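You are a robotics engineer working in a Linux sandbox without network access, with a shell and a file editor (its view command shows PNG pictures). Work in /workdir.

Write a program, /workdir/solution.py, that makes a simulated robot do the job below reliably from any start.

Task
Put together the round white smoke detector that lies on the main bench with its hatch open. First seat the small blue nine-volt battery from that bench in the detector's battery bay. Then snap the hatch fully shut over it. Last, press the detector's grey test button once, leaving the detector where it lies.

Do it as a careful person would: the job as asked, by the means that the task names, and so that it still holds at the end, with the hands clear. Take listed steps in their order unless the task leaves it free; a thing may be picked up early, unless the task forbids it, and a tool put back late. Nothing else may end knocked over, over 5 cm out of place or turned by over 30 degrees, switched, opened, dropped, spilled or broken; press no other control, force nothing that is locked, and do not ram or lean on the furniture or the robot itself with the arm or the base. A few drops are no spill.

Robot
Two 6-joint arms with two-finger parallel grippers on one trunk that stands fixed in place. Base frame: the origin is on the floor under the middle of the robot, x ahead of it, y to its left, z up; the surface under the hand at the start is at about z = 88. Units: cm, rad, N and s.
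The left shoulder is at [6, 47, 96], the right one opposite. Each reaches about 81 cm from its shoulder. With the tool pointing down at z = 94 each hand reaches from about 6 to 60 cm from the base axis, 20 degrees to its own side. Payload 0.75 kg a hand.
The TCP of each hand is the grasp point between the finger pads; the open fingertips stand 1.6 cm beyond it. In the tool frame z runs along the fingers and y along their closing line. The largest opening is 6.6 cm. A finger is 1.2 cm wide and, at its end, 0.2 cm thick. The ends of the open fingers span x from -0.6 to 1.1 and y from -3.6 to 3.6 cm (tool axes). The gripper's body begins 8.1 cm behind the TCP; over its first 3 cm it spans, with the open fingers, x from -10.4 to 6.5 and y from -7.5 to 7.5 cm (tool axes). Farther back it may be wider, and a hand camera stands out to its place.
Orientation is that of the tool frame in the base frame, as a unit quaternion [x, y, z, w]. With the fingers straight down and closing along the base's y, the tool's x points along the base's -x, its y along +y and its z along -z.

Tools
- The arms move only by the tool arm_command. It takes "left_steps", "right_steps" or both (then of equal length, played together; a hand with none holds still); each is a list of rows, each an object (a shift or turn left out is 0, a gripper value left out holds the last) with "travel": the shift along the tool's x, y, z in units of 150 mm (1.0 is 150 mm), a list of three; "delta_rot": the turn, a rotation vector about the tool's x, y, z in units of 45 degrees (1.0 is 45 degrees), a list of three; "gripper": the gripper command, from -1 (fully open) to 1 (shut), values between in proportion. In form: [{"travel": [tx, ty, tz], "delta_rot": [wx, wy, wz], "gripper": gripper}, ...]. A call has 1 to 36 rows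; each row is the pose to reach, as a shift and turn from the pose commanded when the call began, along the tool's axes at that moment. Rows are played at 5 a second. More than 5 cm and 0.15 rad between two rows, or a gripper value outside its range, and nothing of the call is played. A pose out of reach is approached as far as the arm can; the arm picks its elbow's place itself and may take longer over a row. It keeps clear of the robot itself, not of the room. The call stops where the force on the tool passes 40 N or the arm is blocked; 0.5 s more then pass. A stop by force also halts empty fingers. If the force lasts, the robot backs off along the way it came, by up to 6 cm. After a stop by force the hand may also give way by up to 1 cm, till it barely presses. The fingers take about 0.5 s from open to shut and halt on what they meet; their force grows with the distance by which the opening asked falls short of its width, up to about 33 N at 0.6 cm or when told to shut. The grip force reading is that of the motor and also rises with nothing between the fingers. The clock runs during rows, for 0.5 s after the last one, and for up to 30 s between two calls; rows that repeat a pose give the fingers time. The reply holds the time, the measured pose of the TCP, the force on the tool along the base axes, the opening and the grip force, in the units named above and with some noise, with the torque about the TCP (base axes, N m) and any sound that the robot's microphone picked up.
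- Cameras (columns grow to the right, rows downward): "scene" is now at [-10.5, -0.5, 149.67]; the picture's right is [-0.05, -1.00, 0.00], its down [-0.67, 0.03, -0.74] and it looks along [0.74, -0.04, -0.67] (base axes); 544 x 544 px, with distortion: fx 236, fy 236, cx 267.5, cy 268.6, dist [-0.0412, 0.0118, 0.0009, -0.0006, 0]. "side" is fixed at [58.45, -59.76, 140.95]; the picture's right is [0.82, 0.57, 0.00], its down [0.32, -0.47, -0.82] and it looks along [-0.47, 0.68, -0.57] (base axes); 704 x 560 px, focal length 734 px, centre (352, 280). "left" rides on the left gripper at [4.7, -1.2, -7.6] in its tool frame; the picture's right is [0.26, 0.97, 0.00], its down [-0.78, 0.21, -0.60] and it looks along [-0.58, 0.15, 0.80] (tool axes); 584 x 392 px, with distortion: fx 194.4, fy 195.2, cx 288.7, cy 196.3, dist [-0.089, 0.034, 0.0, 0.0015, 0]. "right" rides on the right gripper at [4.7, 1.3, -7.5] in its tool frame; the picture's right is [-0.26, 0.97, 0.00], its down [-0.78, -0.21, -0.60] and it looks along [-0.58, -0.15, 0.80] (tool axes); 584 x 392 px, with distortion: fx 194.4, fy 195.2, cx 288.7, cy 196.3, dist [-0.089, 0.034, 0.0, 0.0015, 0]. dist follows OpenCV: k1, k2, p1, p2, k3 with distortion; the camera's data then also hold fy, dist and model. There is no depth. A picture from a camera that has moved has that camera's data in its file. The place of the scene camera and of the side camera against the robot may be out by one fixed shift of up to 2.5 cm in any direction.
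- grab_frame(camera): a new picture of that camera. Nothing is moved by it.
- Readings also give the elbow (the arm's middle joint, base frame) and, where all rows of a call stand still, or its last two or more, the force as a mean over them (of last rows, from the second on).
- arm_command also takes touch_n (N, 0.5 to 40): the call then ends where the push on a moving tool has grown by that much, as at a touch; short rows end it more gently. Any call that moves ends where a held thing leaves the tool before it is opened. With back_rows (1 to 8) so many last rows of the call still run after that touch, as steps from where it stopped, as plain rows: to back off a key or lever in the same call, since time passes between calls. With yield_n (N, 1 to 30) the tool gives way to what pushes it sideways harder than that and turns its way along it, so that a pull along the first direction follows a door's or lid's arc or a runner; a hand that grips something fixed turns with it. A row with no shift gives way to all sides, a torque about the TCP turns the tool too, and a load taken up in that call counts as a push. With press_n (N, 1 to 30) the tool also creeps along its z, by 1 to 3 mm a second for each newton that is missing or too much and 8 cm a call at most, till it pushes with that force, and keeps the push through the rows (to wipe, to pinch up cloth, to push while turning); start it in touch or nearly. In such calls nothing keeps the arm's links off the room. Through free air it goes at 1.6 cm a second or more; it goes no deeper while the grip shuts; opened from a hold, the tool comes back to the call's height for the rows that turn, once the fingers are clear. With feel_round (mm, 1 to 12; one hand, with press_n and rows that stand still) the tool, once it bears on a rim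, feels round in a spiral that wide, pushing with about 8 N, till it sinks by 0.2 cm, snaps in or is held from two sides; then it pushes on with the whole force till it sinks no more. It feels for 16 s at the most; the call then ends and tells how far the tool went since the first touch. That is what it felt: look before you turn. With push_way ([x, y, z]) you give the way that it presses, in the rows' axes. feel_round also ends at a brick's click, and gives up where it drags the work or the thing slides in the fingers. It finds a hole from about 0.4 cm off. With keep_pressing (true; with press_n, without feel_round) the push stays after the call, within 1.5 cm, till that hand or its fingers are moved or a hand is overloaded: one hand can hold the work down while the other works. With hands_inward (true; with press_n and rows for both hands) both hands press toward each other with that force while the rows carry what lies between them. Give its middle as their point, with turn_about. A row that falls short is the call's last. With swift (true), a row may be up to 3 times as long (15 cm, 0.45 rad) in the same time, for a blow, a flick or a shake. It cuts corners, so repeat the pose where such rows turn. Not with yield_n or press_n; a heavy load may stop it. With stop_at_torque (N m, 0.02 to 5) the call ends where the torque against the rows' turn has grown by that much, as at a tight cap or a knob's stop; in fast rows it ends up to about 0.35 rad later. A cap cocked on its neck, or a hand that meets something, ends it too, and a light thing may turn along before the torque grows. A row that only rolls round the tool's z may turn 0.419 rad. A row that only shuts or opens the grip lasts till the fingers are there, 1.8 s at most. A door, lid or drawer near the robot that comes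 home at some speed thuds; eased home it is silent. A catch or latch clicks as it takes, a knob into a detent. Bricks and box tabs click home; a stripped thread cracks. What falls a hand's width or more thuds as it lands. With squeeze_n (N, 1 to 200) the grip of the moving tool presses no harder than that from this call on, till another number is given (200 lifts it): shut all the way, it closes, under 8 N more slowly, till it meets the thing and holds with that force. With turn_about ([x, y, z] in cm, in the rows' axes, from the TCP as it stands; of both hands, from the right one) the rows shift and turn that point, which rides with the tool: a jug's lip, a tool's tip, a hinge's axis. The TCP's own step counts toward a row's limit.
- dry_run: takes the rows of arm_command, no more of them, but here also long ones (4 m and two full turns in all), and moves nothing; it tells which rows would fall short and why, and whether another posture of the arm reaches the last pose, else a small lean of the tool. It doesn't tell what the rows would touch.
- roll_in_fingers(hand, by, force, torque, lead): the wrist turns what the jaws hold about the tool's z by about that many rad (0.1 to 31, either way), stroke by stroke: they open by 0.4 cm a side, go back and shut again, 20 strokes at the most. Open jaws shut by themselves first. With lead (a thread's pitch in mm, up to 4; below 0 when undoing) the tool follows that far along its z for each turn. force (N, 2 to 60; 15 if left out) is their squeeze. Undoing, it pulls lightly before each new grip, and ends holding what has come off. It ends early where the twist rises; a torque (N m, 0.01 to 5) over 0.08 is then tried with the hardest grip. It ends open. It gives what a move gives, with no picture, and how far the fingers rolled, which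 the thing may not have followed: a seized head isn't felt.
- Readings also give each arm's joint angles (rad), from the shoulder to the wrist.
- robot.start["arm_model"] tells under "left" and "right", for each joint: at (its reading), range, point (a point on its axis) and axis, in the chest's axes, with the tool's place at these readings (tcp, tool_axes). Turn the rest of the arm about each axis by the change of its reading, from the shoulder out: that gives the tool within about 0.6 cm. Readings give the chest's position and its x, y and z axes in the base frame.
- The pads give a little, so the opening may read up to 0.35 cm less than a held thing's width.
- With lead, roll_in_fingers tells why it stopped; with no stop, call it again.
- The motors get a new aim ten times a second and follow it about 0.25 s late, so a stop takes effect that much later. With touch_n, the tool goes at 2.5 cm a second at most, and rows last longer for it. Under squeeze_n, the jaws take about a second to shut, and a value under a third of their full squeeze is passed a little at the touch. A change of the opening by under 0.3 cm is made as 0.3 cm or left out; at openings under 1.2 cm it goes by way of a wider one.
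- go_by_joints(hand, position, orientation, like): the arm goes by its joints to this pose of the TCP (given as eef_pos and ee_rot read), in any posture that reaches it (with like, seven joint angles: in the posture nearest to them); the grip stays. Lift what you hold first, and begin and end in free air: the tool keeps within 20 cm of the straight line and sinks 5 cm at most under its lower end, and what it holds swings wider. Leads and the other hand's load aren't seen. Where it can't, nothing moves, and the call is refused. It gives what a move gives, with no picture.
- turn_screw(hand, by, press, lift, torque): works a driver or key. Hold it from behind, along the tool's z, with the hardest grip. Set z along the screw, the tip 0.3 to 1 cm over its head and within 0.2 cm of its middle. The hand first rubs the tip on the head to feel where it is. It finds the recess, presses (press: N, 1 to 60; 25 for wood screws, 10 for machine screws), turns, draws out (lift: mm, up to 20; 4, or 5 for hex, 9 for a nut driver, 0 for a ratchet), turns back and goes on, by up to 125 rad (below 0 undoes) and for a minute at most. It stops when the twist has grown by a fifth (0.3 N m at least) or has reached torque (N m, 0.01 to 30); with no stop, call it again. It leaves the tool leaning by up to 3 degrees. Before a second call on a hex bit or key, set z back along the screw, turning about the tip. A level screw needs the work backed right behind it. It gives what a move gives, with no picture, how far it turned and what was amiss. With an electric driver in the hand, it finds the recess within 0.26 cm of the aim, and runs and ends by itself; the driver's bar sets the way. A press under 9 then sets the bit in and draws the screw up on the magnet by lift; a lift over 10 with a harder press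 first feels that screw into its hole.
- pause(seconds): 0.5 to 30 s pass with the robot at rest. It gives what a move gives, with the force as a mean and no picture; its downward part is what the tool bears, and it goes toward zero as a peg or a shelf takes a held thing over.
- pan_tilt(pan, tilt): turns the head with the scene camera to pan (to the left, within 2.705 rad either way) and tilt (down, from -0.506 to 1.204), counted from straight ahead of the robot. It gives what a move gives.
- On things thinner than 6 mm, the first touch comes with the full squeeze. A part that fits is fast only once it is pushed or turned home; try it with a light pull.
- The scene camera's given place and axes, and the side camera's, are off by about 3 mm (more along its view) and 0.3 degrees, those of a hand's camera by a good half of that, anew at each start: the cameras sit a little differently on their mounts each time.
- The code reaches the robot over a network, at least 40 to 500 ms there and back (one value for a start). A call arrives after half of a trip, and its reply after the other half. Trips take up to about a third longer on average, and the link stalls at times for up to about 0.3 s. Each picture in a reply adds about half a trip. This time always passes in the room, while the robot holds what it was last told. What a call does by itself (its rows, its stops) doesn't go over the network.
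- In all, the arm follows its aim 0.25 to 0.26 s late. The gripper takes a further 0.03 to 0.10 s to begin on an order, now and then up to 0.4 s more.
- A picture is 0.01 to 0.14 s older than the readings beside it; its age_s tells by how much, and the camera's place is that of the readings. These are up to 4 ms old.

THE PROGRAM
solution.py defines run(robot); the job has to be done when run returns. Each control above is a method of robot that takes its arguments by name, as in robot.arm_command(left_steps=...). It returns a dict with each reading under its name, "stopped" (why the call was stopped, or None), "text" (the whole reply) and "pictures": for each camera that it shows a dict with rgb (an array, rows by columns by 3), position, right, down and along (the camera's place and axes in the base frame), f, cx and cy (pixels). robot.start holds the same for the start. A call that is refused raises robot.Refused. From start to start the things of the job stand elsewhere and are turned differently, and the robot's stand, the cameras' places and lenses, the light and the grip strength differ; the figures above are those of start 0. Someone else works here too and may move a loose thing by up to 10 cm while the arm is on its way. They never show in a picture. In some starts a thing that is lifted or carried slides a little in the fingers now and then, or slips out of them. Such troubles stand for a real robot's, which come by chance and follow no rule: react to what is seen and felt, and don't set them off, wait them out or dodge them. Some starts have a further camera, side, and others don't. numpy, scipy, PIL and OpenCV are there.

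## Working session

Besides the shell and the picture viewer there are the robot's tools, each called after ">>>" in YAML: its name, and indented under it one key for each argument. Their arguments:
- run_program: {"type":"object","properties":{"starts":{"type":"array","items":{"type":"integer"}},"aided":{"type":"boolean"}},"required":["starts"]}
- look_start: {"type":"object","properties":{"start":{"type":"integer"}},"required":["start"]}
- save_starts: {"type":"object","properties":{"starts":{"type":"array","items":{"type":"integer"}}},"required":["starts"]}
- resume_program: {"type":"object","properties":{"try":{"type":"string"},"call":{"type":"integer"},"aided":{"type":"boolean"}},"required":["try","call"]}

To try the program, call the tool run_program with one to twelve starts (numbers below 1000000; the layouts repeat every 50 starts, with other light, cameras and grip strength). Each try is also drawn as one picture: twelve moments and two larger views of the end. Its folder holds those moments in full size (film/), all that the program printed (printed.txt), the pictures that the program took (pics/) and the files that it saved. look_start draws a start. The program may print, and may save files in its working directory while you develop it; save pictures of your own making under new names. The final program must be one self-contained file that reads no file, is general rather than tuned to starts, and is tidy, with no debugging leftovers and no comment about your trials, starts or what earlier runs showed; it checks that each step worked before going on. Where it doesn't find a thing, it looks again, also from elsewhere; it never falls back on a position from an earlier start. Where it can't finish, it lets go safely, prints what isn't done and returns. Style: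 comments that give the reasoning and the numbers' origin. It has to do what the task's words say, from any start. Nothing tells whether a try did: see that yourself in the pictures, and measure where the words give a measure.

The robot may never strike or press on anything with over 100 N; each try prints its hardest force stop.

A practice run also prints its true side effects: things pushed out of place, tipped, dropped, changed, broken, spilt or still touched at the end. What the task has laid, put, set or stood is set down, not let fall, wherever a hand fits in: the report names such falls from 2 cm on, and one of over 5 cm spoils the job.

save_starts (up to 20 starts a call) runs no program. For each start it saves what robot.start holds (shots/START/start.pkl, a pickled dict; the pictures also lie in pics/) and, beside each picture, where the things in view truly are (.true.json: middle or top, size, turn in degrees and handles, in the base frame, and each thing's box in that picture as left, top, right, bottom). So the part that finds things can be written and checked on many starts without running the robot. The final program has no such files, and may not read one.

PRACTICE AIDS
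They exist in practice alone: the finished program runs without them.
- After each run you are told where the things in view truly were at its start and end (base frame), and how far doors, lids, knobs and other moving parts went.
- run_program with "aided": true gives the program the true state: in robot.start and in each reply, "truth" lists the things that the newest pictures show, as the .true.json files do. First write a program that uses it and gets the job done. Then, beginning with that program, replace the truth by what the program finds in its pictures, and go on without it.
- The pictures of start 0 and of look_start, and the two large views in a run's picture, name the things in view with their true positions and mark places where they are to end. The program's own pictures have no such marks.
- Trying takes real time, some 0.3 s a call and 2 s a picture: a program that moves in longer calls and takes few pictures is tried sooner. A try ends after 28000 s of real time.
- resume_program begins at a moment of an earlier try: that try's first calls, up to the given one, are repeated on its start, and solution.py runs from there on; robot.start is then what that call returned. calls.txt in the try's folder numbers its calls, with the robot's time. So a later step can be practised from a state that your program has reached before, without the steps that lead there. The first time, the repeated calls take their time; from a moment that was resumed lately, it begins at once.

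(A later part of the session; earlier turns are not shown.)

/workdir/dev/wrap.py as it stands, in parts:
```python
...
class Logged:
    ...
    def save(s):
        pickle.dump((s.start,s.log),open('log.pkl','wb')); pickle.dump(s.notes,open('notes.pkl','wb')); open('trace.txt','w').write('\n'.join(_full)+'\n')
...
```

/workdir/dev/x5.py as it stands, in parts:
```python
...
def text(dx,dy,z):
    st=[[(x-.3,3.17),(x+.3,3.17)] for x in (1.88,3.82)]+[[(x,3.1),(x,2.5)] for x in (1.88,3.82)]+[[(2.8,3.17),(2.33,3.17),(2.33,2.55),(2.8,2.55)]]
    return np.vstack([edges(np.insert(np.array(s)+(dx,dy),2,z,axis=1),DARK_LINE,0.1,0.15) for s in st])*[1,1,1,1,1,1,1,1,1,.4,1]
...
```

View /workdir/runs/026_start42/film.png

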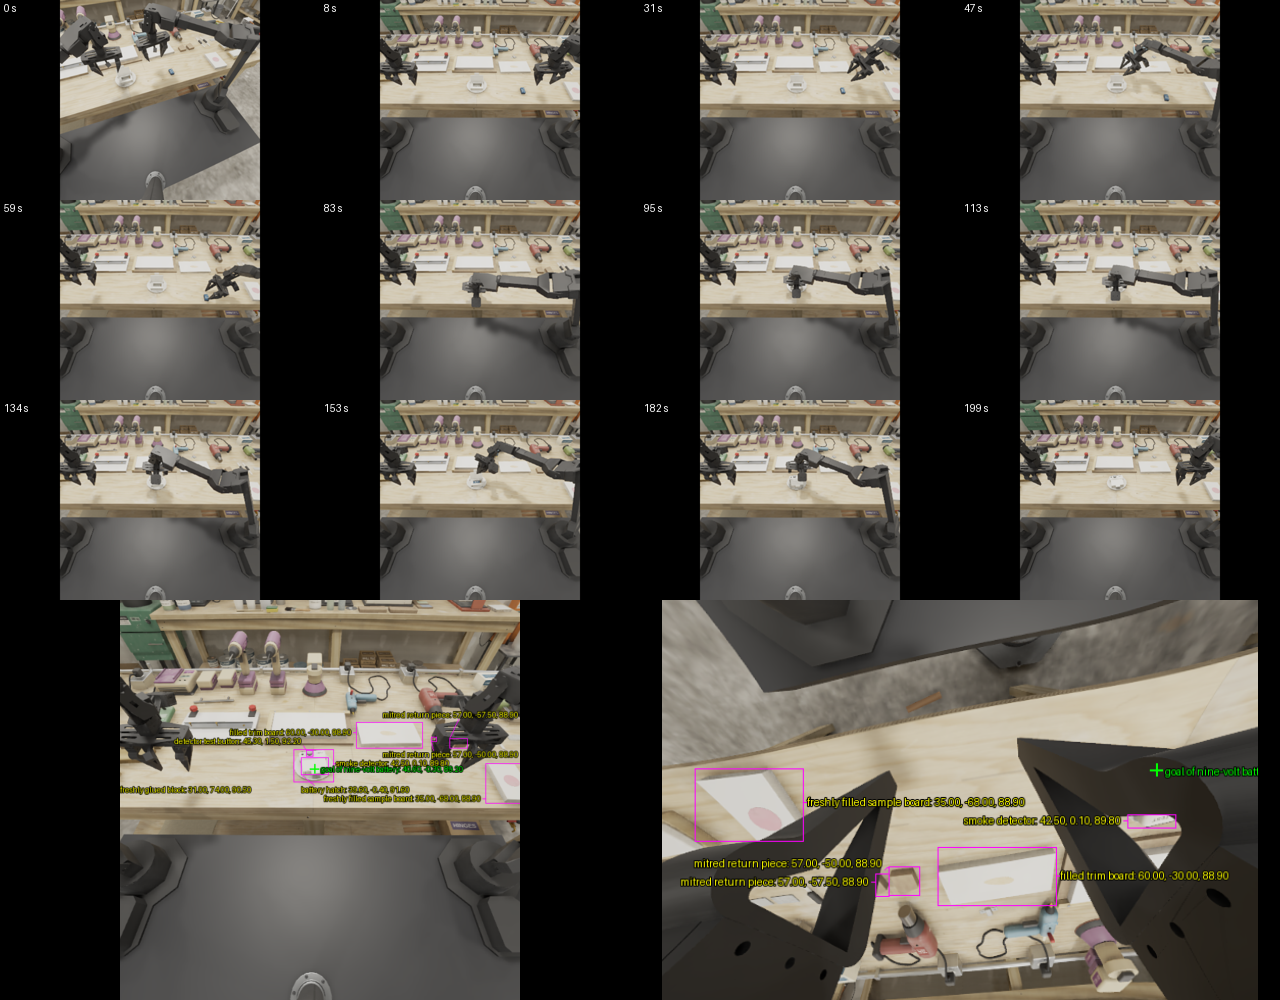

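```bash
cd /workdir; cat src/40_job*
```

```text
# ---------------------------------------------------------------------------
# The job
#
# One hand works at a time. The things' poses are kept as that hand last saw
# them, so that the errors of its readings cancel when it goes for them; the
# last centimetres are always steered by a fresh picture.
# ---------------------------------------------------------------------------

CLEAR = 14.0                          # over the bench: the open hatch's 10.5 cm and some air
HEAD_POSES = ((0.0, 0.95), (-0.5, 0.8), (0.5, 0.8))      # pan and tilt: ahead, right and left
# A hand's picture covers some 30 cm, so these places cover what the arms can reach.
SWEEP = [np.array([x, y, BENCH]) for y in (-15, -40, 15, 40) for x in (32, 48)]

# A grip is the tool's pose in the battery's frame, with the width between the pads.
# The bay leaves no room for fingers, and the open hatch none for a hand over it, so the
# battery goes in held by its ends, with the hand leaning back from the hatch.
BAY_GRIPS = [(pointing((0, 0, 0.1), 90, tilt), BATTERY[0]) for tilt in (25, 33)]
BENCH_GRIPS = [(pointing((0, 0, 0), yaw, tilt), BATTERY[0] if yaw % 180 else BATTERY[1])
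               for yaw in (0, 180, 90, 270) for tilt in (0, 14, 27, -14)]

# The battery's way in, in the detector's frame, and how far it may be off at each pose:
# lengthwise, crosswise and in height. It passes 0.7 cm over the rim and ends with its plain
# end 0.3 cm from the wall, its studs over the springs' slopes and its rounded lower edges
# well inside the rim, where they can't catch and roll it over.
WAY_IN = [(flat(0.3, -8.3, 5.15), (1.5, 1.5, 0.7)),
          (flat(0.3, -2.0, 5.1), (0.27, 0.22, 0.7)),
          (flat(0.3, -2.0, 3.92), (0.35, 0.28, 0.2))]
# Let go there, it drops at its plain end, and its studs come to rest on the springs.
ON_SPRINGS = pose((0.6, -2.0, 3.1), (0, np.radians(-28), 0))


def opening(width):
    """Room enough for the arm's play of 0.5 cm either way, and little more, lest a finger meet something."""
    return min(width + 1.9, OPEN)


class Workplace:
    """Two hands and a head at the bench: getting about, and finding the things."""

    def __init__(self, robot):
        self.link = Link(robot)
        self.hands = [Hand(self.link, name) for name in ('left', 'right')]
        self.away = list(self.hands)              # the hands that are not parked
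        self.hand = None                          # the one at work
        self.shape = Detector(HATCH_OPEN)         # the detector as it was last seen
        self.shapes = [self.shape]                # and as it may be by now
        self.detector = self.battery = None       # their poses
        self.neighbours = np.zeros((0, 3))        # points on things that lie close to the battery
        self.held = None                          # the battery in the tool's frame, while it is gripped
        self.bench = None                         # what the head last saw
        self.offset = np.zeros(3)                 # from where the head sees a thing to where a hand does

    def level(self):
        """The bench's height."""
        return BENCH if self.detector is None else self.detector[2, 3]

    def clearance(self, T, gap, load=()):
        """The room between the detector and a hand at T; the fingers need 1 cm less than the rest."""
        points = apply(inv(T) @ self.detector, self.shape.points)
        return min([solid.distance(points).min() for solid in [*HAND_BODY, *load]]
                   + [solid.distance(points).min() + 1 for solid in finger_solids(gap)])

    def margin(self, hand, T, gap):
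        """By how many cm a pose has more than 2 cm of reach and 1.2 cm of room to spare."""
        ease = hand.ease(T) - 2.0
        if ease < -2:
            return ease
        # A neighbour is low, and can only be in the way of the fingertips, which need 0.4 cm.
        beside = min(solid.distance(apply(inv(T), self.neighbours)).min(initial=9) for solid in finger_solids(gap))
        return min(ease, self.clearance(T, gap) - 1.2, 2 * (beside - 0.4))

    def go(self, *targets, speed, gap=None):
        """A move that should meet nothing."""
        stopped = self.hand.move(*targets, speed=speed, gap=gap)
        if stopped:
            raise Trouble(f'the {self.hand.name} hand was stopped: {stopped}')

    def raised(self, T):
        """T, with the fingertips over the top of everything."""
        return self.hand.within_reach(shifted(T, max(self.level() + CLEAR - apply(T, TIP)[2], 0) * UP))

    def fly(self, target, gap=OPEN):
        """Take the empty hand up, and over to a pose or the place above it."""
        here = self.hand.pose()
        if differs(here, self.raised(here), 1, 180):
            self.go(self.raised(here), speed=15)
        self.go(self.raised(target), speed=20, gap=gap)
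        # The robot holds back a hand whose line would take it too near the robot's own body.
        if differs(self.hand.pose(), self.raised(target), 5, 25):
            self.hand.swing(self.raised(target))

    def park(self):
        """Draw the hands back to their own sides, out of the head's view of the bench."""
        while self.away:
            self.hand = self.away[-1]
            self.fly(pointing((24, 0.7 * self.hand.shoulder[1], BENCH + 18), 180))
            self.away.pop()
        self.hand = None

    def nearest_first(self, place):
        return sorted(self.hands, key=lambda hand: norm(place - hand.shoulder))

    def survey(self, pan, tilt):
        """Look at the bench with the head; returns the view."""
        self.park()
        self.link.call('pan_tilt', pan=pan, tilt=tilt)
        picture = self.link.picture('scene')
        view = View(picture, camera_pose(picture))
        self.bench = Bench(view)
        return view

    def pictures(self, hand, place, count):
        """Pictures of a place by this hand, each from another side."""
        eyes = []
        for T in hand.vantages(place, self.level() + CLEAR):
            eye = (T @ hand.mount)[:3, 3]
            if len(eyes) < count and all(norm(eye - other) > 8 for other in eyes):
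                eyes.append(eye)
                if hand is not self.hand:
                    self.park()
                    self.hand, self.away = hand, [hand]
                self.fly(T)
                yield hand.picture()

    def recognise(self, view, find):
        """Take the detector's pose and shape from the best of the fits that find gives; say if there is one."""
        fits = [(shape, find(view, shape)) for shape in self.shapes]
        fits = [(shape, T) for shape, T in fits if T is not None]
        if fits:
            self.shape, found = max(fits, key=lambda fit: view.score(fit[0].edges, fit[1]))
            self.detector = self.hand.level_by(found)
        return bool(fits)

    def inspect_detector(self, hand, place):
        """Put this hand to work by having it find the detector at a place."""
        return any(self.recognise(hand.view(picture), find_detector)
                   for picture in self.pictures(hand, place + 3 * UP, 2))

    def locate_detector(self, hand):
        """Look where it last was, with this hand; else where the head sees it; else all over."""
        if hand and self.detector is not None and self.inspect_detector(hand, self.detector[:3, 3]):
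            return
        for head in HEAD_POSES:
            for disc in spot_discs(self.survey(*head))[:2]:
                place = np.r_[disc[:2, 3], BENCH]
                # The hand on the battery's side is needed first, so it may as well look first.
                for hand in self.nearest_first((self.bench.patches + [place])[0]):
                    if self.inspect_detector(hand, place):
                        # The head's camera is out by 2.5 cm at most, and the arm by about 1 cm.
                        if norm(self.detector[:3, 3] - place) < 4.5:
                            self.offset = self.detector[:3, 3] - place
                        return
        if not any(self.inspect_detector(self.nearest_first(place)[0], place) for place in SWEEP):
            raise Impasse('no smoke detector was found')

    def battery_places(self):
        """Where to look for the battery, the likeliest place first."""
        if self.battery is None:
            yield from (place + self.offset for place in self.bench.patches[:1])
        else:
            yield self.battery[:3, 3]
        for head in HEAD_POSES:
            self.survey(*head)
            yield from (place + self.offset for place in self.bench.patches)
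            if head is HEAD_POSES[0]:
                yield apply(self.detector, SEAT[:3, 3])
        yield from SWEEP

    def locate_battery(self):
        """Look at one place after another, with a hand that can, till the label is read."""
        for place in self.battery_places():
            place = np.r_[place[:2], self.level() + 1]
            able = [hand for hand in self.nearest_first(place) if hand.vantages(place, self.level() + CLEAR)]
            if not able:
                continue
            if self.hand not in able:
                self.locate_detector(able[0])
            for picture in self.pictures(self.hand, place, 2):
                self.see_detector(picture)
                view = self.hand.view(picture).behind(self.shape.solids, self.detector)
                found = find_battery(view, self.level() + 1.5)
                if found is not None:
                    self.battery, self.neighbours = found, find_neighbours(view, found, self.detector)
                    return
        raise Impasse('no battery was found that lies with its label up')

    def see_detector(self, picture):
        """Bring the detector's pose up to date, if it's near and enough of it shows."""
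        # From farther off, the error of the arm's reading would outweigh what the picture tells.
        if norm(self.hand.pose()[:2, 3] - self.detector[:2, 3]) > 16:
            return False
        view = self.hand.view(picture)
        if self.battery is not None:
            view = view.behind([BATTERY_BOX], self.battery)
        return self.recognise(view, functools.partial(follow_detector, guess=self.detector))

    def look(self, *guesses):
        """See the battery again, and say whether the detector was seen with it."""
        picture = self.hand.picture()
        both = self.see_detector(picture)
        view = self.hand.view(picture).behind(self.shape.solids, self.detector)
        if self.held is None:
            found = follow_battery(view, [self.detector @ guess for guess in guesses] or [self.battery], 2.5)
            if found is None:
                raise Trouble('the battery is not in sight')
            self.neighbours = find_neighbours(view, found, self.detector)
        else:
            expected = self.hand.pose() @ self.held
            found = follow_battery(view, [expected], 0.9)
            if found is None:
                return False
            # Seen face on, its lean is good to 3 degrees only: a small change counts by a third.
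            if not differs(found, expected, 0.5, 7):
                found = turned(found, tipping(found[:3, 2], unit(found[:3, 2] + 2 * expected[:3, 2])))
            self.held = inv(self.hand.pose()) @ found
        self.battery = found
        return both


class Job(Workplace):
    """The three steps, and what they share."""

    def __init__(self, robot):
        super().__init__(robot)
        self.misses = []                          # grips that have failed

    def persist(self, step, tries):
        """Do a step. After a trouble let go, find the detector afresh and begin the step again."""
        self.link.clicks = 0
        for attempt in range(1, tries + 1):
            try:
                if attempt > 1 or self.hand is None:
                    self.locate_detector(self.hand)
                return step()
            except Trouble as trouble:
                if attempt == tries:
                    raise Impasse(trouble) from trouble
                print(f'Trying again: {trouble}.')
                self.let_go()

    def let_go(self):
        """Put the battery down if it is held, and get the fingers clear."""
        with contextlib.suppress(Trouble):
            if self.held is not None:
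                self.carry(levelled(self.battery, max(self.battery[2, 3], self.level() + RIM + 1.5)), speed=4)
                here, tool = self.battery[:3, 3], inv(self.held)
                goals = [flat(*place, yaw_of(self.battery)) for place in self.spots()]
                self.set_down(max(goals, default=self.battery, key=lambda goal: min(
                    self.margin(self.hand, goal @ tool, OPEN), 1) - 0.05 * norm(goal[:3, 3] - here)))
        with contextlib.suppress(Trouble):
            if self.held is not None:
                self.release(OPEN)
            if self.hand:
                self.hand.lift(3)

    # ----- Planning the battery's moves -----

    def lying(self):
        """The battery's pose, levelled unless it clearly leans: a small lean is an error of sight."""
        return levelled(self.battery, self.battery[2, 3]) if lean_of(self.battery) < 10 else self.battery

    def best_way_in(self, battery):
        """The margin, hand and grip that best take the battery from this pose into the bay."""
        options = []
        for hand, (grip, width) in itertools.product(self.hands, BAY_GRIPS):
            margin = min(hand.ease(self.detector @ goal @ grip) for goal, _ in WAY_IN[:2]) - 2.0
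            if margin > -2:
                margin = min(margin, self.margin(hand, battery @ grip, OPEN), 2.0)
            options.append((margin - self.doubt(hand, grip), hand, (grip, width)))
        return max(options, key=lambda option: option[0])

    def doubt(self, hand, grip):
        """The extra margin wanted for a hand that hasn't seen the things yet, or a grip that has failed."""
        return 0.7 * (hand is not self.hand) + sum(hand is h and grip is g for h, g in self.misses)

    def spots(self):
        """Bare places near the detector where the battery can be put down."""
        places = self.bench.spots(room=5.0) + self.offset
        places[:, 2] = self.level() + BATTERY[2] / 2
        away = norm(places - self.detector[:3, 3], axis=1)
        return places[(away > RADIUS + 4) & (away < 24)]

    def plan(self):
        """The hand, grip and goal of the next move; the goal None is the bay.

        Where no hand can take the battery straight there, one first lays it where, and
        turned so that, one can.
        """
        battery = self.lying()
        margin, hand, grip = self.best_way_in(battery)
        if margin > 0:
            return hand, grip, None
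        options = [(margin, hand, grip, None)]
        goals = [flat(*place, yaw) for place in self.spots() for yaw in np.radians(np.arange(0, 360, 20))]
        goals = [(self.best_way_in(goal), goal) for goal in goals]
        for hand, (grip, width) in itertools.product(self.hands, BENCH_GRIPS):
            start = battery @ grip
< truncated lines 300-304 >
...e wrists.
                    rolls = (hand.bends(goal @ grip)[2] - hand.bends(start)[2],
                             next_hand.bends(self.detector @ next_grip)[2] - next_hand.bends(goal @ next_grip)[2])
                    way = norm(goal[:3, 3] - battery[:3, 3]) + 2 * norm(goal[:3, 3] - self.detector[:3, 3])
                    effort = 0.01 * way + 0.1 * np.abs(rolls).sum() + 0.05 * width + 0.01 * (180 - lean_of(grip))
                    options.append((least + 1.5 - effort, hand, (grip, width), goal))
        score, hand, grip, goal = max(options, key=lambda option: option[0])
        if score < -1.5:
            raise Trouble('no hand can get at the battery and on to the bay')
        return hand, grip, goal

    def skirt(self, start, targets, speed, heights=(0,)):
        """A joint path for the loaded hand that swerves round the detector, or None if there is none."""
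        hand, path, load = self.hand, [start], [BATTERY_BOX.moved(self.held)]
        for target in targets:
            aside = unit(((hand.forward(path[-1])[0] + target) / 2 - self.detector)[:3, 3] * (1, 1, 0))
            # Midway through a long roll of the wrist the battery hangs aslant, up to 1.5 cm lower.
            dip = 1.2 * (abs(hand.bends(target)[2] - path[-1][5]) > 2.5)
            for height, swerve in itertools.product(heights, (0, 2.5, 5)):
                leg = hand.line(path[-1], target, speed, (height + dip) * UP + swerve * aside)
                room = [self.clearance(hand.forward(q)[0], hand.gap(), load) for q in path[-1:] + leg]
                if min(room) >= min(1.5, room[0] - 0.3, room[-1] - 0.3):
                    path += leg
                    break
            else:
                return None
        return path

    def route(self, target, speed):
        """A joint path for the loaded hand. It keeps low if it can, lest a slip be a long fall."""
        hand, here, start = self.hand, self.hand.pose(), self.hand.joints()
        if not differs(here, target, 9, 25):
            return [start] + hand.line(start, target, speed)
        # If turning on the way would swing the hand into the hatch, it turns at a place with room.
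        places = [here[:3, 3]] + [np.r_[place[:2], here[2, 3]] for place in self.spots()]
        places.sort(key=lambda place: norm(place - here[:3, 3]) + norm(place - target[:3, 3]))
        stops = ([shifted(T, place - T[:3, 3]) for T in (here, target)] for place in places)
        stops = (pair for pair in stops if all(hand.ease(T) > 1 and self.clearance(T, OPEN) > 1.8 for T in pair))
        for stop in itertools.chain([[]], itertools.islice(stops, 12)):
            path = self.skirt(start, stop + [target], speed)
            if path:
                return path
        path = self.skirt(start, [target], speed, heights=(2, 5, 11))
        if not path:
            raise Trouble('there is no way past the detector')
        return path

    # ----- Working with the fingertips; places and turns are in the detector's frame -----

    def stance(self, tips, tilts):
        """Have a hand ready that can take its fingertips to all these places; returns its turn."""
        options = []
        for hand, yaw, tilt, roll in itertools.product(self.hands, (90, 270), tilts, (0, 12, -12, 24, -24, 34, -34)):
            turn = pointing((0, 0, 0), yaw, tilt if yaw == 90 else -tilt, roll)
            poses = [self.at(tip, turn) for tip in tips]
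            ease = min(hand.ease(T) for T in poses)
            if ease > 0.7 and all(solid.distance(apply(inv(T) @ self.detector, self.shape.points)).min() > 1
                                  for T in poses for solid in HAND_BODY):
                # Best is upright, with the camera on the far side, and without a change of hands.
                drawbacks = abs(roll) + abs(tilt - tilts[0]) + 30 * (yaw != 90) + 30 * (hand is not self.hand)
                options.append((12 * min(ease, 3) - drawbacks, hand, turn))
        if not options:
            raise Trouble('no hand can reach the detector')
        _, hand, turn = max(options, key=lambda option: option[0])
        if hand is not self.hand and not self.inspect_detector(hand, self.detector[:3, 3]):
            raise Trouble('the detector is not where it was')
        return turn

    def at(self, tip, turn):
        return self.detector @ pose(tip) @ turn

    def hover(self, tip, turn, gap):
        """Bring the fingertips over the detector: straight if that is a short move, else from above."""
        target = self.at(tip, turn)
        if differs(self.hand.pose(), target, 9, 45):
            self.fly(target, gap)
        if differs(self.hand.pose(), target, 0.2, 3) or abs(self.hand.gap() - gap) > 0.3:
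            self.go(target, speed=8, gap=gap)

    def push(self, tip, turn, forces, back=2 * UP):
        """Come from back of a place, press down on it with the shut fingers, and come up again."""
        self.hover(tip + back, turn, gap=0)
        self.hand.press(self.at(tip, turn), forces)
        self.hand.back_off(self.at(tip + back, turn))

    # ----- Step 1: the battery -----

    def seat_battery(self):
        """Label up and studs to the springs, as the print in the bay asks."""
        self.locate_battery()
        for _ in range(7):
            if self.in_bay():
                return self.push_home()
            hand, grip, goal = self.plan()
            if hand is not self.hand:
                self.locate_detector(hand)
                continue
            self.pick(*grip)
            if goal is None:
                self.insert()
            else:
                self.set_down(goal)
        raise Trouble('the battery is still not in the bay')

    def pick(self, grip, width):
        """Come down on the battery in stages, with a look at each, and lift it."""
        hand, gap = self.hand, opening(width)
        target = self.lying() @ grip
        least = min(self.margin(hand, target, gap) - 0.5, -0.5)
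        self.fly(target, gap)
        for height, speed, leeway in ((3.0, 12, 3.0), (0.0, 5, 1.5), (None, 3, 1.2)):
            self.look()
            before, target = target, self.lying() @ grip
            if differs(before, target, leeway, 20):
                raise Trouble('the battery is not where it was')
            if height == 3.0 and self.margin(hand, target, gap) < least:
                self.misses.append((hand, grip))
                raise Trouble('there is less room for this grip than it seemed')
            # Within 0.25 cm, the closing fingers centre it by themselves.
            if height is not None or differs(hand.pose(), target, 0.25, 6):
                self.go(shifted(target, (height or 0) * UP), speed=speed)
        hand.grip(0)
        if abs(hand.gap() - width) > 0.45:
            self.misses.append((hand, grip))
            shut_to = hand.gap()
            hand.grip(gap)
            raise Trouble(f'the fingers shut to {shut_to:.1f} cm, not on {width} cm')
        self.held = inv(hand.pose()) @ self.lying()
        self.carry(shifted(self.lying(), 2.5 * UP), speed=6)

    def carry(self, goal, speed):
        """Take the held battery to a pose; see that it is still held, and how."""
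        hand, width, target = self.hand, self.hand.gap(), goal @ inv(self.held)
        if hand.ease(target) < 0:
            raise Trouble('the hand cannot reach on with the battery as it is held')
        stopped = hand.play(hand.commands(self.route(target, speed)))
        self.battery = hand.pose() @ self.held
        if hand.gap() < width - 0.8:
            self.held = None
            raise Trouble('the battery has slipped from the fingers')
        if stopped:
            raise Trouble(f'the {hand.name} hand was stopped: {stopped}')
        return self.look()

    def release(self, gap):
        self.battery, self.held = self.hand.pose() @ self.held, None
        self.hand.grip(gap)

    def set_down(self, goal):
        """Lay the held battery on the bench, and see where it lies."""
        self.carry(shifted(goal, 2.5 * UP), speed=10)
        # Aim a little into the bench; the soft arm makes that a push of a few newtons.
        self.hand.move(shifted(goal, -0.3 * UP) @ inv(self.held), speed=3)
        self.release(opening(self.hand.gap()))
        self.hand.lift(3)
        self.look()

    def insert(self):
        """Steer the battery into the bay's mouth by pictures that show both, and let it go there."""
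        stage = 0
        for _ in range(14):
            last = WAY_IN[-1][0] @ inv(self.held)
            if self.clearance(self.detector @ last, self.hand.gap()) < 0.6:
                raise Trouble('the battery has turned too far in the fingers')
            # Fingertips that dip below the rim would wedge between the bay's ends as they open.
            dip = RIM - min(apply(last, finger.corners)[:, 2].min() for finger in finger_solids(self.hand.gap()))
            goal, leeway = WAY_IN[stage]
            goal = shifted(goal, np.clip(dip, 0, 0.2) * UP)
            both = self.carry(self.detector @ goal, speed=4 if stage else 10)
            off = inv(self.detector @ goal) @ self.battery
            # The bay is 0.4 cm wider than the battery; a turn takes up room at its ends.
            fits = np.abs(off[:3, 3]) + (0, abs(yaw_of(off)) * BATTERY[0] / 2, 0) < leeway
            if both and fits.all():
                stage += 1
            elif not both or (stage == 2 and not fits[:2].all()):
                stage -= 1
            if stage < 0:
                raise Trouble('the battery and the detector are not both in sight')
            if stage == len(WAY_IN):
                # The pads give 0.1 cm or so; this leaves them just clear of the battery and the walls.
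                self.release(self.hand.gap() + 0.4)
                self.hand.lift(2.5)
                return self.look_into_bay()
        raise Trouble('the battery would not line up with the bay')

    def look_into_bay(self):
        # From in front of the bay, the label doesn't glare.
        tip = (0, -6.5, 6.5)
        self.hover(tip, self.stance([tip], (22, 30)), OPEN)
        if not self.look(ON_SPRINGS, SEAT):
            raise Trouble('the detector is not where it was')

    def in_bay(self):
        """Whether the battery lies between the bay's walls, with its studs towards the springs."""
        at = inv(self.detector @ SEAT) @ self.battery
        return abs(at[0, 3] - 0.3) < 1 and abs(at[1, 3]) < 0.5 and at[2, 3] < 1.7 and at[0, 0] > 0.7

    def push_home(self):
        """Press the battery's high end down past the springs, harder each time, till it lies flat."""
        # The fingers lean, so they keep towards the far wall. They meet the high end 1.7 cm
        # over this place, and their slanting way draws the battery back off the springs.
        tip, back = np.array([0.9, -1.8, SEAT[2, 3] + BATTERY[2] / 2]), np.array([1.2, 0, 3.0])
        for force in (6, 14, 22, 30):
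            self.push(tip, self.stance([tip + back, tip], (22, 30)), [force], back)
            self.look_into_bay()
            if not self.in_bay():
                raise Trouble('the battery has left the bay')
            at = inv(self.detector @ SEAT) @ self.battery
            if at[2, 3] < 0.35 and lean_of(at) < 9:
                return
        raise Trouble('the battery would not go down past the springs')

    # ----- Step 2: the hatch -----

    def shut_hatch(self):
        """Draw the hatch down, and press on it till its catch clicks."""
        # The hinge has friction enough for the hatch to stay at any angle; 10 degrees off, it still fits.
        self.shapes = [Detector(angle) for angle in (0, 20, 40, 60, 80, HATCH_OPEN)]
        if self.shape.angle > 45:
            self.sweep_hatch()
        angle = self.see_hatch()
        # The tab gives the most leverage; on the plate the fingers can't slide off.
        # With the joints' friction, the last force is just short of the robot's stop at 40 N.
        for tip in np.array([(0, -5.7, 3.95), (0, -4.4, 3.7)]):
            if angle < 45 and not self.link.clicks:
                self.push(tip, self.stance([tip + 2 * UP, tip], (10, 0, 20)), (6, 11, 17, 24, 32))
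                angle = self.see_hatch()
        # Resting on its catch, it stands under 4 degrees open, too little to see; the click tells.
        if angle > 12 or not self.link.clicks:
            raise Trouble('the hatch has not clicked shut')
        self.shapes = self.shapes[:1]

    def sweep_hatch(self):
        """Hook the shut fingers behind the hatch, and draw it forward and down nearly to its catch."""
        # The arc is inside the plate's 5.5 cm; the way there passes 1.5 cm over and behind the tab.
        angles = np.radians([120, 105, 90, 75, 60, 45, 30, 17, 17])
        arc = zip(HINGE[1] - 4.5 * np.cos(angles), HINGE[2] + 4.5 * np.sin(angles))
        tips = [(0, y, z) for y, z in [(-2, 12.0), (4.2, 12.0), (4.2, 7.6), *arc, (-3, 9.0)]]
        turn = self.stance(tips, (0, 10))
        self.hover(tips[0], turn, gap=0)
        self.go(*[self.at(tip, turn) for tip in tips[1:]], speed=5)
        self.shape = Detector(20)

    def see_hatch(self):
        """The hatch's angle, seen from above."""
        tip = (0, -2, 9)
        self.hover(tip, self.stance([tip], (20, 10, 30)), OPEN)
        picture = self.hand.picture()
        if not self.see_detector(picture):
            raise Trouble('the detector is not where it was')
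        return hatch_angle(self.hand.view(picture), self.detector)

    # ----- Step 3: the button -----

    def press_button(self):
        """Press straight down, so that the detector stays where it lies. Once it has clicked, never again."""
        if self.link.clicks:
            return
        turn = self.stance([BUTTON + 3.5 * UP, BUTTON], (15, 25, 5))
        # The last look is between the open fingers; shut ones would hide most of the detector.
        self.hover(BUTTON + 3.5 * UP, turn, OPEN)
        if not self.see_detector(self.hand.picture()):
            raise Trouble('the detector is not where it was')
        # One press: the push only ever grows, till the button clicks, and is not repeated.
        self.push(BUTTON, turn, (3, 7, 13, 21, 32))
        if not self.link.clicks:
            raise Impasse('the test button was pushed but did not click')


def run(robot):
    """Do the steps in order, each with its number of tries, and end with the hands clear."""
    job = Job(robot)
    steps = [('seating the battery', job.seat_battery, 8),
             ('shutting the hatch', job.shut_hatch, 3),
             ('pressing the test button', job.press_button, 3)]
    try:
        while steps:
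            job.persist(*steps[0][1:])
            steps.pop(0)
        print('Done: the battery is seated, the hatch is shut and the test button has been pressed.')
    except Impasse as impasse:
        print(f'Not done: {", ".join(name for name, *_ in steps)}; {impasse}.')
        job.let_go()
    with contextlib.suppress(Trouble):
        job.park()
```

```bash
cd /workdir; ls runs/026_start42/pics | tr '\n' ' '; ls runs/026_start42/film; cat src/30_arm*
```

```text
000_left.json 000_left.png 000_right.json 000_right.png 000_scene.json 000_scene.png 000_side.json 000_side.png 001_left.json 001_left.png 002_right.json 002_right.png 007_scene.json 007_scene.png 010_right.json 010_right.png 013_right.json 013_right.png 015_right.json 015_right.png 018_right.json 018_right.png 020_right.json 020_right.png 025_right.json 025_right.png 030_right.json 030_right.png 032_right.json 032_right.png 035_right.json 035_right.png 037_right.json 037_right.png 042_right.json 042_right.png 046_right.json 046_right.png 049_right.json 049_right.png 051_right.json 051_right.png 054_right.json 054_right.png 056_right.json 056_right.png 059_right.json 059_right.png 064_right.json 064_right.png 071_right.json 071_right.png 077_right.json 077_right.png 082_right.json 082_right.png 085_right.json 085_right.png 092_right.json 092_right.png 099_right.json 099_right.png 102_right.json 102_right.png 00_0s.png
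01_8s.png
02_31s.png
03_47s.png
04_59s.png
05_83s.png
06_95s.png
07_113s.png
08_134s.png
09_153s.png
10_182s.png
11_199s.png


# ---------------------------------------------------------------------------
# The arms
# ---------------------------------------------------------------------------

OPEN = 6.6                            # largest finger opening
TIP = np.array([0.3, 0.0, 1.6])       # middle of the fingertips' end edges, tool frame
JOINTS = [0, 1, 3, 4, 5, 6]           # the third of the seven readings is no joint
WRIST = 20.0                          # from the TCP back to the wrist's centre

# Friction makes a joint stand still till its command is this far ahead (rad), and the
# servos yield this much to a torque (rad per N m); both measured by moving each joint to and fro.
PLAY = np.array([1.6, 17.0, 5.5, 2.0, 4.0, 2.5]) * 1e-3
YIELD = np.array([4.0, 6.7, 3.2, 7.0, 7.0, 7.0]) * 1e-3
IDLE_TORQUE = np.array([0.0, 0.73, 0.0, 0.0, 0.0, 0.0])      # N m, read with no lead at all


def pointing(tip, yaw, tilt=0.0, roll=0.0):
    """The tool's pose with its fingertips at tip and its x (the camera's side) towards yaw.

    With tilt the fingers lean towards that side, which lengthens the reach that way
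    and brings the camera over the fingertips; roll leans them across it. In degrees.
    """
    yaw, tilt, roll = np.radians([yaw, tilt, roll])
    T = flat(*tip, yaw) @ pose(rotvec=(np.pi, 0, 0))
    return T @ pose(rotvec=(0, tilt, 0)) @ pose(rotvec=(roll, 0, 0)) @ pose(-TIP)


class Link:
    """The robot, with its latest readings and a count of the clicks it has heard."""

    def __init__(self, robot):
        self.robot, self.reading, self.clicks = robot, robot.start, 0
        self.model = robot.start['arm_model']

    def call(self, name, **arguments):
        """Use one of the robot's controls, and keep what it tells."""
        try:
            reply = getattr(self.robot, name)(**arguments)
        except self.robot.Refused as refusal:
            raise Trouble(f'{name} was refused: {refusal}') from refusal
        if 'clock' in reply:
            self.reading = reply
        self.clicks += 'click' in str(reply.get('heard'))
        return reply

    def picture(self, camera):
        return self.call('grab_frame', camera=camera)['pictures'][camera]


class Arm:
    """Kinematics and moves of one arm."""

    def __init__(self, link, name):
        self.link, self.name = link, name
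        model = link.model[name]
        chest = np.eye(4)
        chest[:3, :3] = np.transpose(link.reading['chest axes'])
        chest[:3, 3] = link.reading['chest position']
        self.zero = np.array(model['at'])[JOINTS]
        self.limits = np.array(model['range'])[JOINTS].T
        self.points = apply(chest, np.array(model['point'])[JOINTS])
        self.axes = unit(np.array(model['axis'])[JOINTS] @ chest[:3, :3].T)
        self.tool = chest @ pose(model['tcp'], Rot.from_matrix(np.transpose(model['tool_axes'])).as_rotvec())
        self.shoulder, elbow, wrist = self.points[[1, 2, 4]]
        self.upper, self.lower = norm(elbow - self.shoulder), norm(wrist - elbow)
        self.handed = -np.sign(self.axes[5] @ self.tool[:3, 2])     # the wrists count their roll opposite ways
        self.lead = np.zeros(6)       # how far each joint's command is ahead of the joint
        self.skew = np.eye(3)         # how the tool is truly turned against its reading

    def get(self, key):
        return self.link.reading[f'{self.name}_{key}']

    def pose(self):
        return turned(pose(self.get('eef_pos'), Rot.from_quat(self.get('ee_rot')).as_rotvec()), self.skew)

    def gap(self):
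        return self.get('finger_gap')

    def joints(self):
        # The tool's pose is read more finely than the joint angles are.
        return self.solve(self.pose(), np.array(self.get('joint angles'))[JOINTS])

    def forward(self, q):
        """The tool's pose and the Jacobian at joint angles q."""
        T, axes, points = np.eye(4), [], []
        turns = Rot.from_rotvec(self.axes * (q - self.zero)[:, None]).as_matrix()
        for axis, point, R in zip(self.axes, self.points, turns):
            axes.append(T[:3, :3] @ axis)
            points.append(apply(T, point))
            link = np.eye(4)
            link[:3, :3], link[:3, 3] = R, point - R @ point
            T = T @ link
        T = T @ self.tool
        return turned(T, self.skew), np.vstack([np.cross(axes, T[:3, 3] - points).T, np.transpose(axes)])

    def solve(self, T, q):
        """Joint angles near q that bring the tool to T, or as near as they can."""
        weight = np.array([1, 1, 1, WRIST, WRIST, WRIST])
        for _ in range(40):
            at, jacobian = self.forward(q)
            error = np.r_[T[:3, 3] - at[:3, 3], rotvec_of(T @ inv(at))] * weight
            if norm(error) < 2e-3:
                break
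            A = jacobian * weight[:, None]
            step = np.linalg.solve(A.T @ A + 0.3 * np.eye(6), A.T @ error)
            q = q + step * min(1.0, 0.5 / np.abs(step).max())
            q[:5] = np.clip(q[:5], *self.limits[:, :5])
        return q

    def bends(self, T):
        """With the tool at T, elbow up: the cm left to stretch, and the wrist's pitch and roll."""
        T = turned(T, self.skew.T)
        out = T[:3, 3] - WRIST * T[:3, 2] - self.shoulder
        span, way = norm(out), unit(out)
        along = min((span ** 2 + self.upper ** 2 - self.lower ** 2) / (2 * span), self.upper)
        forearm = unit(out - along * way - np.sqrt(self.upper ** 2 - along ** 2) * unit(UP - way[2] * way))
        x, y, z = forearm @ T[:3, :3]
        return self.upper + self.lower - span, np.arccos(np.clip(z, -1, 1)), np.arctan2(-y, -x) * self.handed

    def ease(self, T):
        """How far T is inside the arm's limits, in cm; a wrist angle counts by the hand's length."""
        slack, pitch, roll = self.bends(T)
        # A wrist that is nearly straight would have to spin for small turns of the tool.
        wrist = WRIST * min(self.limits[1, 4] - pitch, pitch - 0.3, self.limits[1, 5] - abs(roll))
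        # Within 18 cm of its shoulder, the gripper's body could meet the arm's own foot.
        return min(slack, wrist, norm((T[:3, 3] - self.shoulder)[:2]) - 18)

    def within_reach(self, T, slack=2.0):
        """T, drawn in towards the shoulder as far as need be."""
        out = T[:3, 3] - WRIST * T[:3, 2] @ self.skew - self.shoulder
        most = np.sqrt(max((self.upper + self.lower - slack) ** 2 - out[2] ** 2, 0))
        return shifted(T, -unit(out * (1, 1, 0)) * max(norm(out[:2]) - most, 0))

    def line(self, q0, target, speed, bulge=np.zeros(3)):
        """Joint angles, row by row, from q0 along a straight or bulging line of the TCP to target."""
        here = self.forward(q0)[0]
        if norm(rotvec_of(inv(here) @ target)) < 0.4 and norm(target[:3, 3] - here[:3, 3]) < 15:
            q1 = self.solve(target, q0)
        else:
            # The wrist may have to roll the long way round, as it can't pass its stop.
            q1 = self.solve(target, np.r_[self.zero[:5], self.bends(target)[2]])
            q1[5] = wrapped(q1[5])
        q1[5] = np.clip(q1[5], *self.limits[:, 5])
        way = self.forward(q1)[0][:3, 3] - here[:3, 3]
        # Five rows a second, of which none may turn by more than 0.15 rad.
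        turn = abs((q1 - q0)[5]) + np.abs(q1 - q0)[[0, 3]].sum() + abs((q1 - q0)[[1, 2, 4]].sum())
        count = int(np.ceil(max((norm(way) + 2 * norm(bulge)) * 5 / speed, turn / 0.12, 1)))
        path = []
        for s in np.arange(1, count) / count:
            q = q0 + s * (q1 - q0)
            T = self.forward(q)[0]
            T[:3, 3] = here[:3, 3] + s * way + min(1, 4 * s, 4 - 4 * s) * bulge
            path.append(self.solve(self.within_reach(T, 0.3), q))
        return path + [q1]

    def feel_lead(self):
        """Each joint's lead from the force reading, which is that of the motors' torques."""
        T, jacobian = self.forward(self.joints())
        jacobian[:3] += np.cross(jacobian[3:].T, -WRIST * T[:3, 2] @ self.skew).T
        force = self.link.reading.get(f'{self.name}_mean force', self.get('ft_force'))
        torque = jacobian.T @ np.r_[np.array(force) / 100, self.get('ft_torque')]
        return (IDLE_TORQUE - torque) * YIELD

    def commands(self, path):
        """The commands for a joint path, each leading its joint by the joint's play."""
        commands = [path[0] + self.lead]
        for before, q in zip(path, path[1:]):
            self.lead = np.where(np.abs(q - before) > 5e-4, PLAY * np.sign(q - before), self.lead)
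            commands.append(q + self.lead)
        return commands

    def play(self, commands, gap=None):
        """Play joint commands, of which the first stands now. Returns why it was stopped, or None."""
        poses = [turned(self.forward(commands[0])[0], self.skew.T)]
        for q in commands[1:]:
            last = poses[-1]
            step = inv(last) @ turned(self.forward(q)[0], self.skew.T)
            # A row may take 5 cm and 0.15 rad at the most.
            parts = int(max(norm(step[:3, 3]) / 4.5, norm(rotvec_of(step)) / 0.14)) + 1
            poses += [last @ pose(step[:3, 3] * s, rotvec_of(step) * s)
                      for s in np.arange(1, parts + 1) / parts]
        for first in range(0, len(poses) - 1, 34):
            origin = inv(poses[first])
            rows = [self.row(origin @ T, gap) for T in poses[first + 1:first + 35]]
            # Repeating the last row lets the arm arrive and gives a mean of the force.
            stopped = self.send(rows + rows[-1:] * 2)
            if stopped:
                return stopped
        return None

    def send(self, rows):
        reply = self.link.call('arm_command', **{f'{self.name}_steps': rows})
        self.lead[:3] = self.feel_lead()[:3]
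        return reply['stopped']

    @staticmethod
    def row(step, gap=None):
        """A step and a finger opening in the command's units of 15 cm and 45 degrees."""
        row = {'travel': (step[:3, 3] / 15).tolist(),
               'delta_rot': (rotvec_of(step) / (np.pi / 4)).tolist()}
        if gap is not None:
            row['gripper'] = float(np.clip(1 - 2 * gap / OPEN, -1, 1))
        return row

    def move(self, *targets, speed, gap=None):
        """Go through these poses at speed (cm/s). Returns why it was stopped, or None."""
        path = [self.joints()]
        for target in targets:
            path += self.line(path[-1], target, speed)
        return self.play(self.commands(path), gap)

    def press(self, T, forces):
        """Touch at the pose T and bear down with each force in turn (N), till something clicks.

        Aiming below the contact would push at a slant, since the arm is softer one way than
        another, and drag a light thing along. So each joint's command is put ahead by
        just what a vertical force makes that joint yield.
        """
        start = self.joints()
        path = [start] + self.line(start, T, speed=2.5)
        commands, jacobian = self.commands(path), self.forward(path[-1])[1]
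        give = -YIELD * (jacobian[2] + np.cross(jacobian[3:].T, T[:3, :3] @ TIP)[:, 2]) / 100
        for before, force in zip((0, *forces), forces):
            # About 5 N go into the shoulder's friction.
            commands += [path[-1] + give * (share + 5) for share in np.linspace(before, force, 4)[1:]]
            self.lead = commands[-1] - path[-1]
            if self.play(commands) or self.link.clicks:
                return
            commands = commands[-1:]

    def back_off(self, target):
        """Leave what the fingers bear on. The first move may do no more than unload the joints."""
        for _ in range(3):
            self.move(target, speed=6)
            if not differs(self.pose(), target, 0.8, 180):
                return

    def lift(self, height):
        self.back_off(self.within_reach(shifted(self.pose(), height * UP), 0.3))

    def swing(self, target):
        """Have the robot find its own way to a pose in free air, with the elbow up."""
        like = self.solve(target, np.r_[self.zero[:5], self.bends(target)[2]])
        self.link.call('go_by_joints', hand=self.name, position=target[:3, 3].tolist(),
                       orientation=Rot.from_matrix(self.skew.T @ target[:3, :3]).as_quat().tolist(),
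                       like=np.insert(like, 2, 0).tolist())
        self.lead[:3] = self.feel_lead()[:3]

    def grip(self, gap):
        self.send([self.row(np.eye(4), gap)] * 3)


class Hand(Arm):
    """An arm with its camera."""

    def __init__(self, link, name):
        super().__init__(link, name)
        # The camera sits a little off its given place; the fingertips in its picture tell how.
        picture = self.picture()
        self.mount = inv(self.pose()) @ camera_pose(picture)
        view, marks = View(picture, self.mount), finger_edges(self.gap())
        T = view.fit(lambda eye: marks, np.eye(4), (0.3, 0.3, 0.3, 0.2, 0.2, 0.2), (14, 8, 4, 2, 2))
        if view.score(lambda eye: marks, T) > 0.7:
            self.mount = inv(T) @ self.mount

    def picture(self):
        return self.link.picture(self.name)

    def view(self, picture):
        T = self.pose()
        return View(picture, T @ self.mount).behind(finger_solids(self.gap()), T)

    def level_by(self, T):
        """Correct the tool's reading by the lean that a level thing seems to have; returns its pose."""
        seen = inv(self.pose()) @ T
        self.skew = tipping(T[:3, 2], UP) @ self.skew
        return self.pose() @ seen

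    def vantages(self, place, height):
        """Poses, best first, with the fingertips at height and place in sight between them."""
        sight, roll = unit(TIP - self.mount[:3, 3]), self.bends(self.pose())[2]
        options = []
        for yaw, tilt in itertools.product(range(0, 360, 20), (42, 25, 10, -10)):
            T = pointing(place, yaw, tilt)
            ray = T[:3, :3] @ sight
            T = shifted(T, ray * (height - place[2]) / ray[2])
            # The picture is wide enough for a hand that falls up to 8 cm short.
            near = self.within_reach(T, 2.5)
            short = norm(near[:3, 3] - T[:3, 3])
            if short < 8 and self.ease(near) > 2:
                # Straight down, a glossy top glares; far aslant, it's small. Rolling the wrist takes time.
                slant = abs(np.arccos(-ray[2]) - 0.3)
                options.append((6 * slant + short + abs(self.bends(near)[2] - roll), near))
        return [T for _, T in sorted(options, key=lambda option: option[0])]
```

```bash
cd /workdir; python3 - <<'E'
from PIL import Image, ImageDraw
ids=['071','077','082','085','092','099']
W=Image.new('RGB',(584*2,392*3))
for i,k in enumerate(ids):
    im=Image.open(f'runs/026_start42/pics/{k}_right.png').convert('RGB')
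    ImageDraw.Draw(im).text((5,5),k,fill=(255,0,0))
    W.paste(im,((i%2)*584,(i//2)*392))
W.save('dev/a.png')
E
```

```text
(no output)
```

View /workdir/dev/a.png

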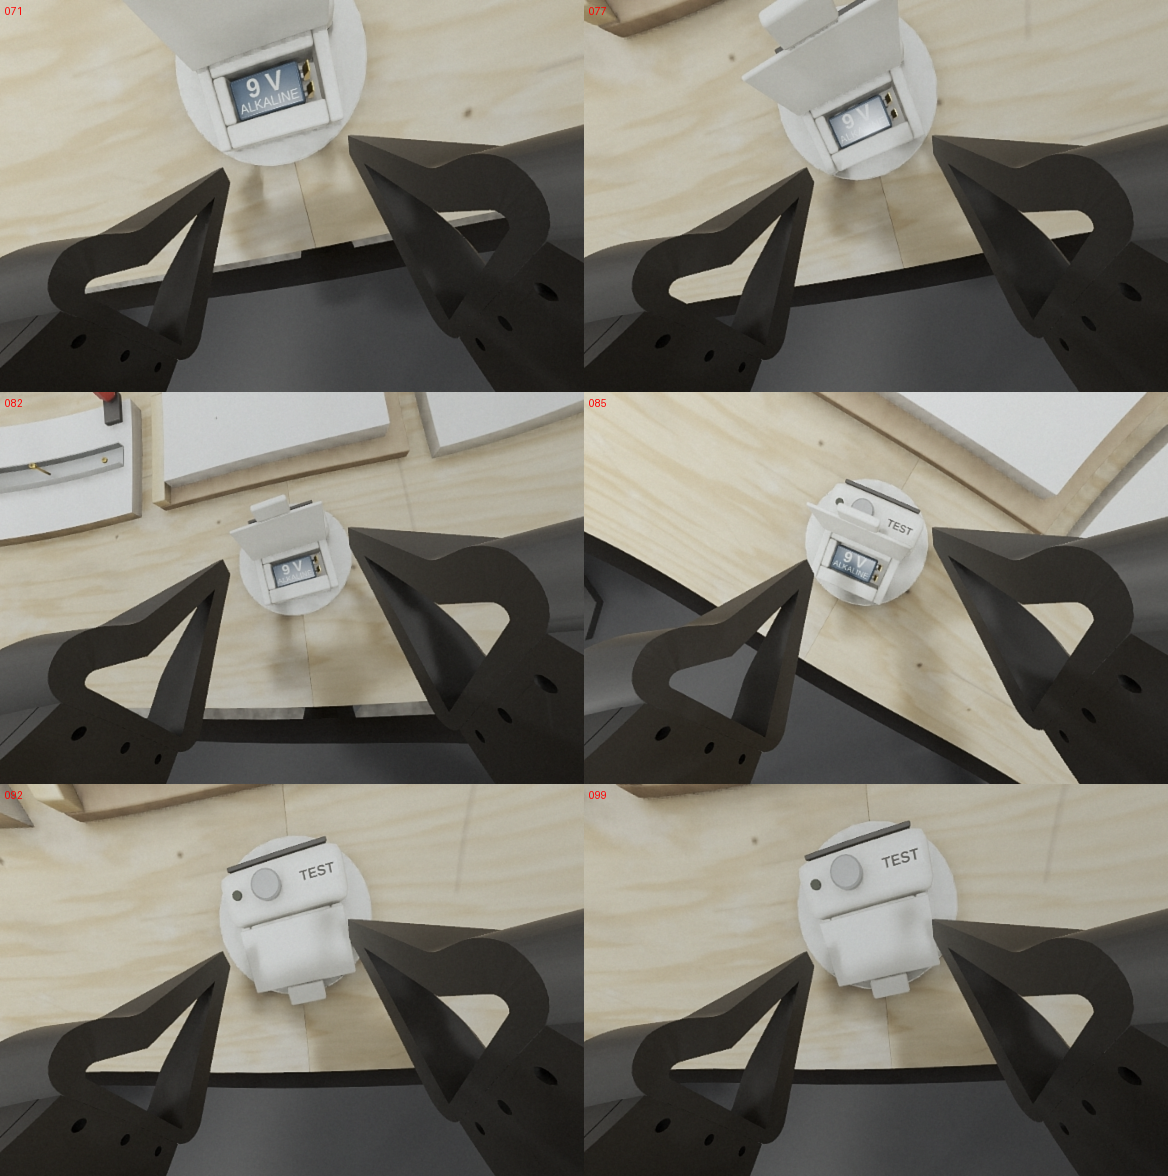

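```bash
cd /workdir; cp solution.py dev/solution_final_026.py; cp -r src src_v4; cat dev/build.sh; cat dev/wrap.py; cat dev/t9.py; dev/build.sh; wc -l solution.py
```

```text
#!/bin/bash
cd /workdir; if [ "$1" = final ]; then cat src/*.py > solution.py; else cat src/*.py dev/wrap.py $1 > solution.py; fi; python3 -c "import solution"; wc -l solution.py


# ======================= dev wrapper =======================
import pickle, traceback, time as _time
np.set_printoptions(precision=2, suppress=True, linewidth=200)
_print=print; _lines=[]; _full=[]
def _log(t): _full.append(t)
def print(*a,**k):
    t=' '.join(map(str,a)); _log(t); _lines.append(t[:130])
class Logged:
    def __init__(s, robot):
        s.r=robot; s.start=robot.start; s.Refused=robot.Refused; s.log=[]; s.tag=''; s.truth={}; s.notes={}
    def __getattr__(s,name):
        def f(**k):
            rep=getattr(s.r,name)(**k); s.log.append((name,s.tag,k,rep))
            s.truth.update({x['name']:x for x in rep.get('truth',[])})
            extra={a:b for a,b in rep.items() if not a.startswith(('left_','right_','chest','head')) and a not in ('text','clock','truth','pictures','taken') and 'joints allow' not in a and 'so far' not in a and b}
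            if extra: print('#%d'%len(s.log),s.tag,*extra.values())
            return rep
        return f
    def save(s):
        pickle.dump((s.start,s.log),open('log.pkl','wb')); pickle.dump(s.notes,open('notes.pkl','wb')); open('trace.txt','w').write('\n'.join(_full)+'\n')
def _v(v): return '['+' '.join('%.1f'%x for x in v)+']'
def _p(T): return '-' if T is None else '%s y%.0f l%.0f'%(_v(T[:3,3]),np.degrees(yaw_of(T)),lean_of(T))
def _trace(name):
    f=getattr(Job,name)
    def g(self,*a,**k):
        rb=self.link.robot; old=rb.tag
        if name not in ('look','see_detector','see_hatch','look_into_bay'): rb.tag=name; _log('>> %s #%d t=%.0f'%(name,len(rb.log),self.link.reading['clock']))
        out='raised'
        try:
            out=f(self,*a,**k); return out
        finally:
            rb.tag=old
            if name=='plan' and out!='raised':
                G=out[1][0]; _log('   plan %s yaw %.0f tilt %.0f %s'%(out[0].name,np.degrees(yaw_of(G)),np.degrees(np.arcsin(G[2,0])),_p(out[2])))
            if name in ('look','inspect_detector','locate_battery','see_hatch') or (name=='see_detector' and old in ('press_button',)):
                tr=rb.truth; t=''
                b,d=tr.get('nine-volt battery'),tr.get('smoke detector')
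                if b and d:
                    t='T %s y%.0f l%.0f d %s y%.0f h%.0f'%(_v(apply(inv(flat(*d['centre'][:2],88,np.radians(d['yaw']))),b['centre'])),np.degrees(wrapped(np.radians(b['yaw']-d['yaw']))),b['tilt'],_v(d['centre'][:2]),d['yaw'],tr['battery hatch']['now'])
                rel=None if self.battery is None or self.detector is None else inv(self.detector)@self.battery
                _log(' #%d %s %s=%s g%.1f d %s | %s | %s'%(len(rb.log),self.hand and self.hand.name[0],name[:9],str(out)[:4],self.hand.gap() if self.hand else 0,_p(self.detector)[:-3],_p(rel),t))
                rb.notes[len(rb.log)-1]=dict(battery=self.battery,detector=self.detector,angle=self.shape.angle,held=self.held,mount=self.hand and self.hand.mount,skew=self.hand and self.hand.skew)
    setattr(Job,name,g)
for _n in 'look see_detector inspect_detector locate_battery plan pick insert set_down let_go push_home sweep_hatch see_hatch shut_hatch press_button survey'.split():
    if hasattr(Job,_n): _trace(_n)
_run=run
def run(robot):
    rb=Logged(robot)
    try: _run(rb)
    except Exception: _lines.append(traceback.format_exc()); _log(_lines[-1])
    finally:
        _print('\n'.join(_lines[-14:]))
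        _print('END calls',len(rb.log),'pictures',sum(n=='grab_frame' for n,*_ in rb.log),'clock',[r['clock'] for *_,r in rb.log if 'clock' in r][-1:],'cpu %.0f'%_time.process_time()); rb.save()
exec(open('/workdir/dev/lib.py').read())
d=rundir(int(sys.argv[1]),int(sys.argv[2])); st,log=load(d); last=None; tr={}
for i,(name,tag,k,rep) in enumerate(log):
    if 'truth' in rep: tr.update(truth(rep))
    if 'battery hatch' not in tr: continue
    now=(tr['battery hatch']['now'],tuple(tr['smoke detector']['centre']),tr['smoke detector']['yaw'])
    if now!=last: print(i+1,name,tag,now)
    last=now
1613 solution.py
1613 solution.py
```

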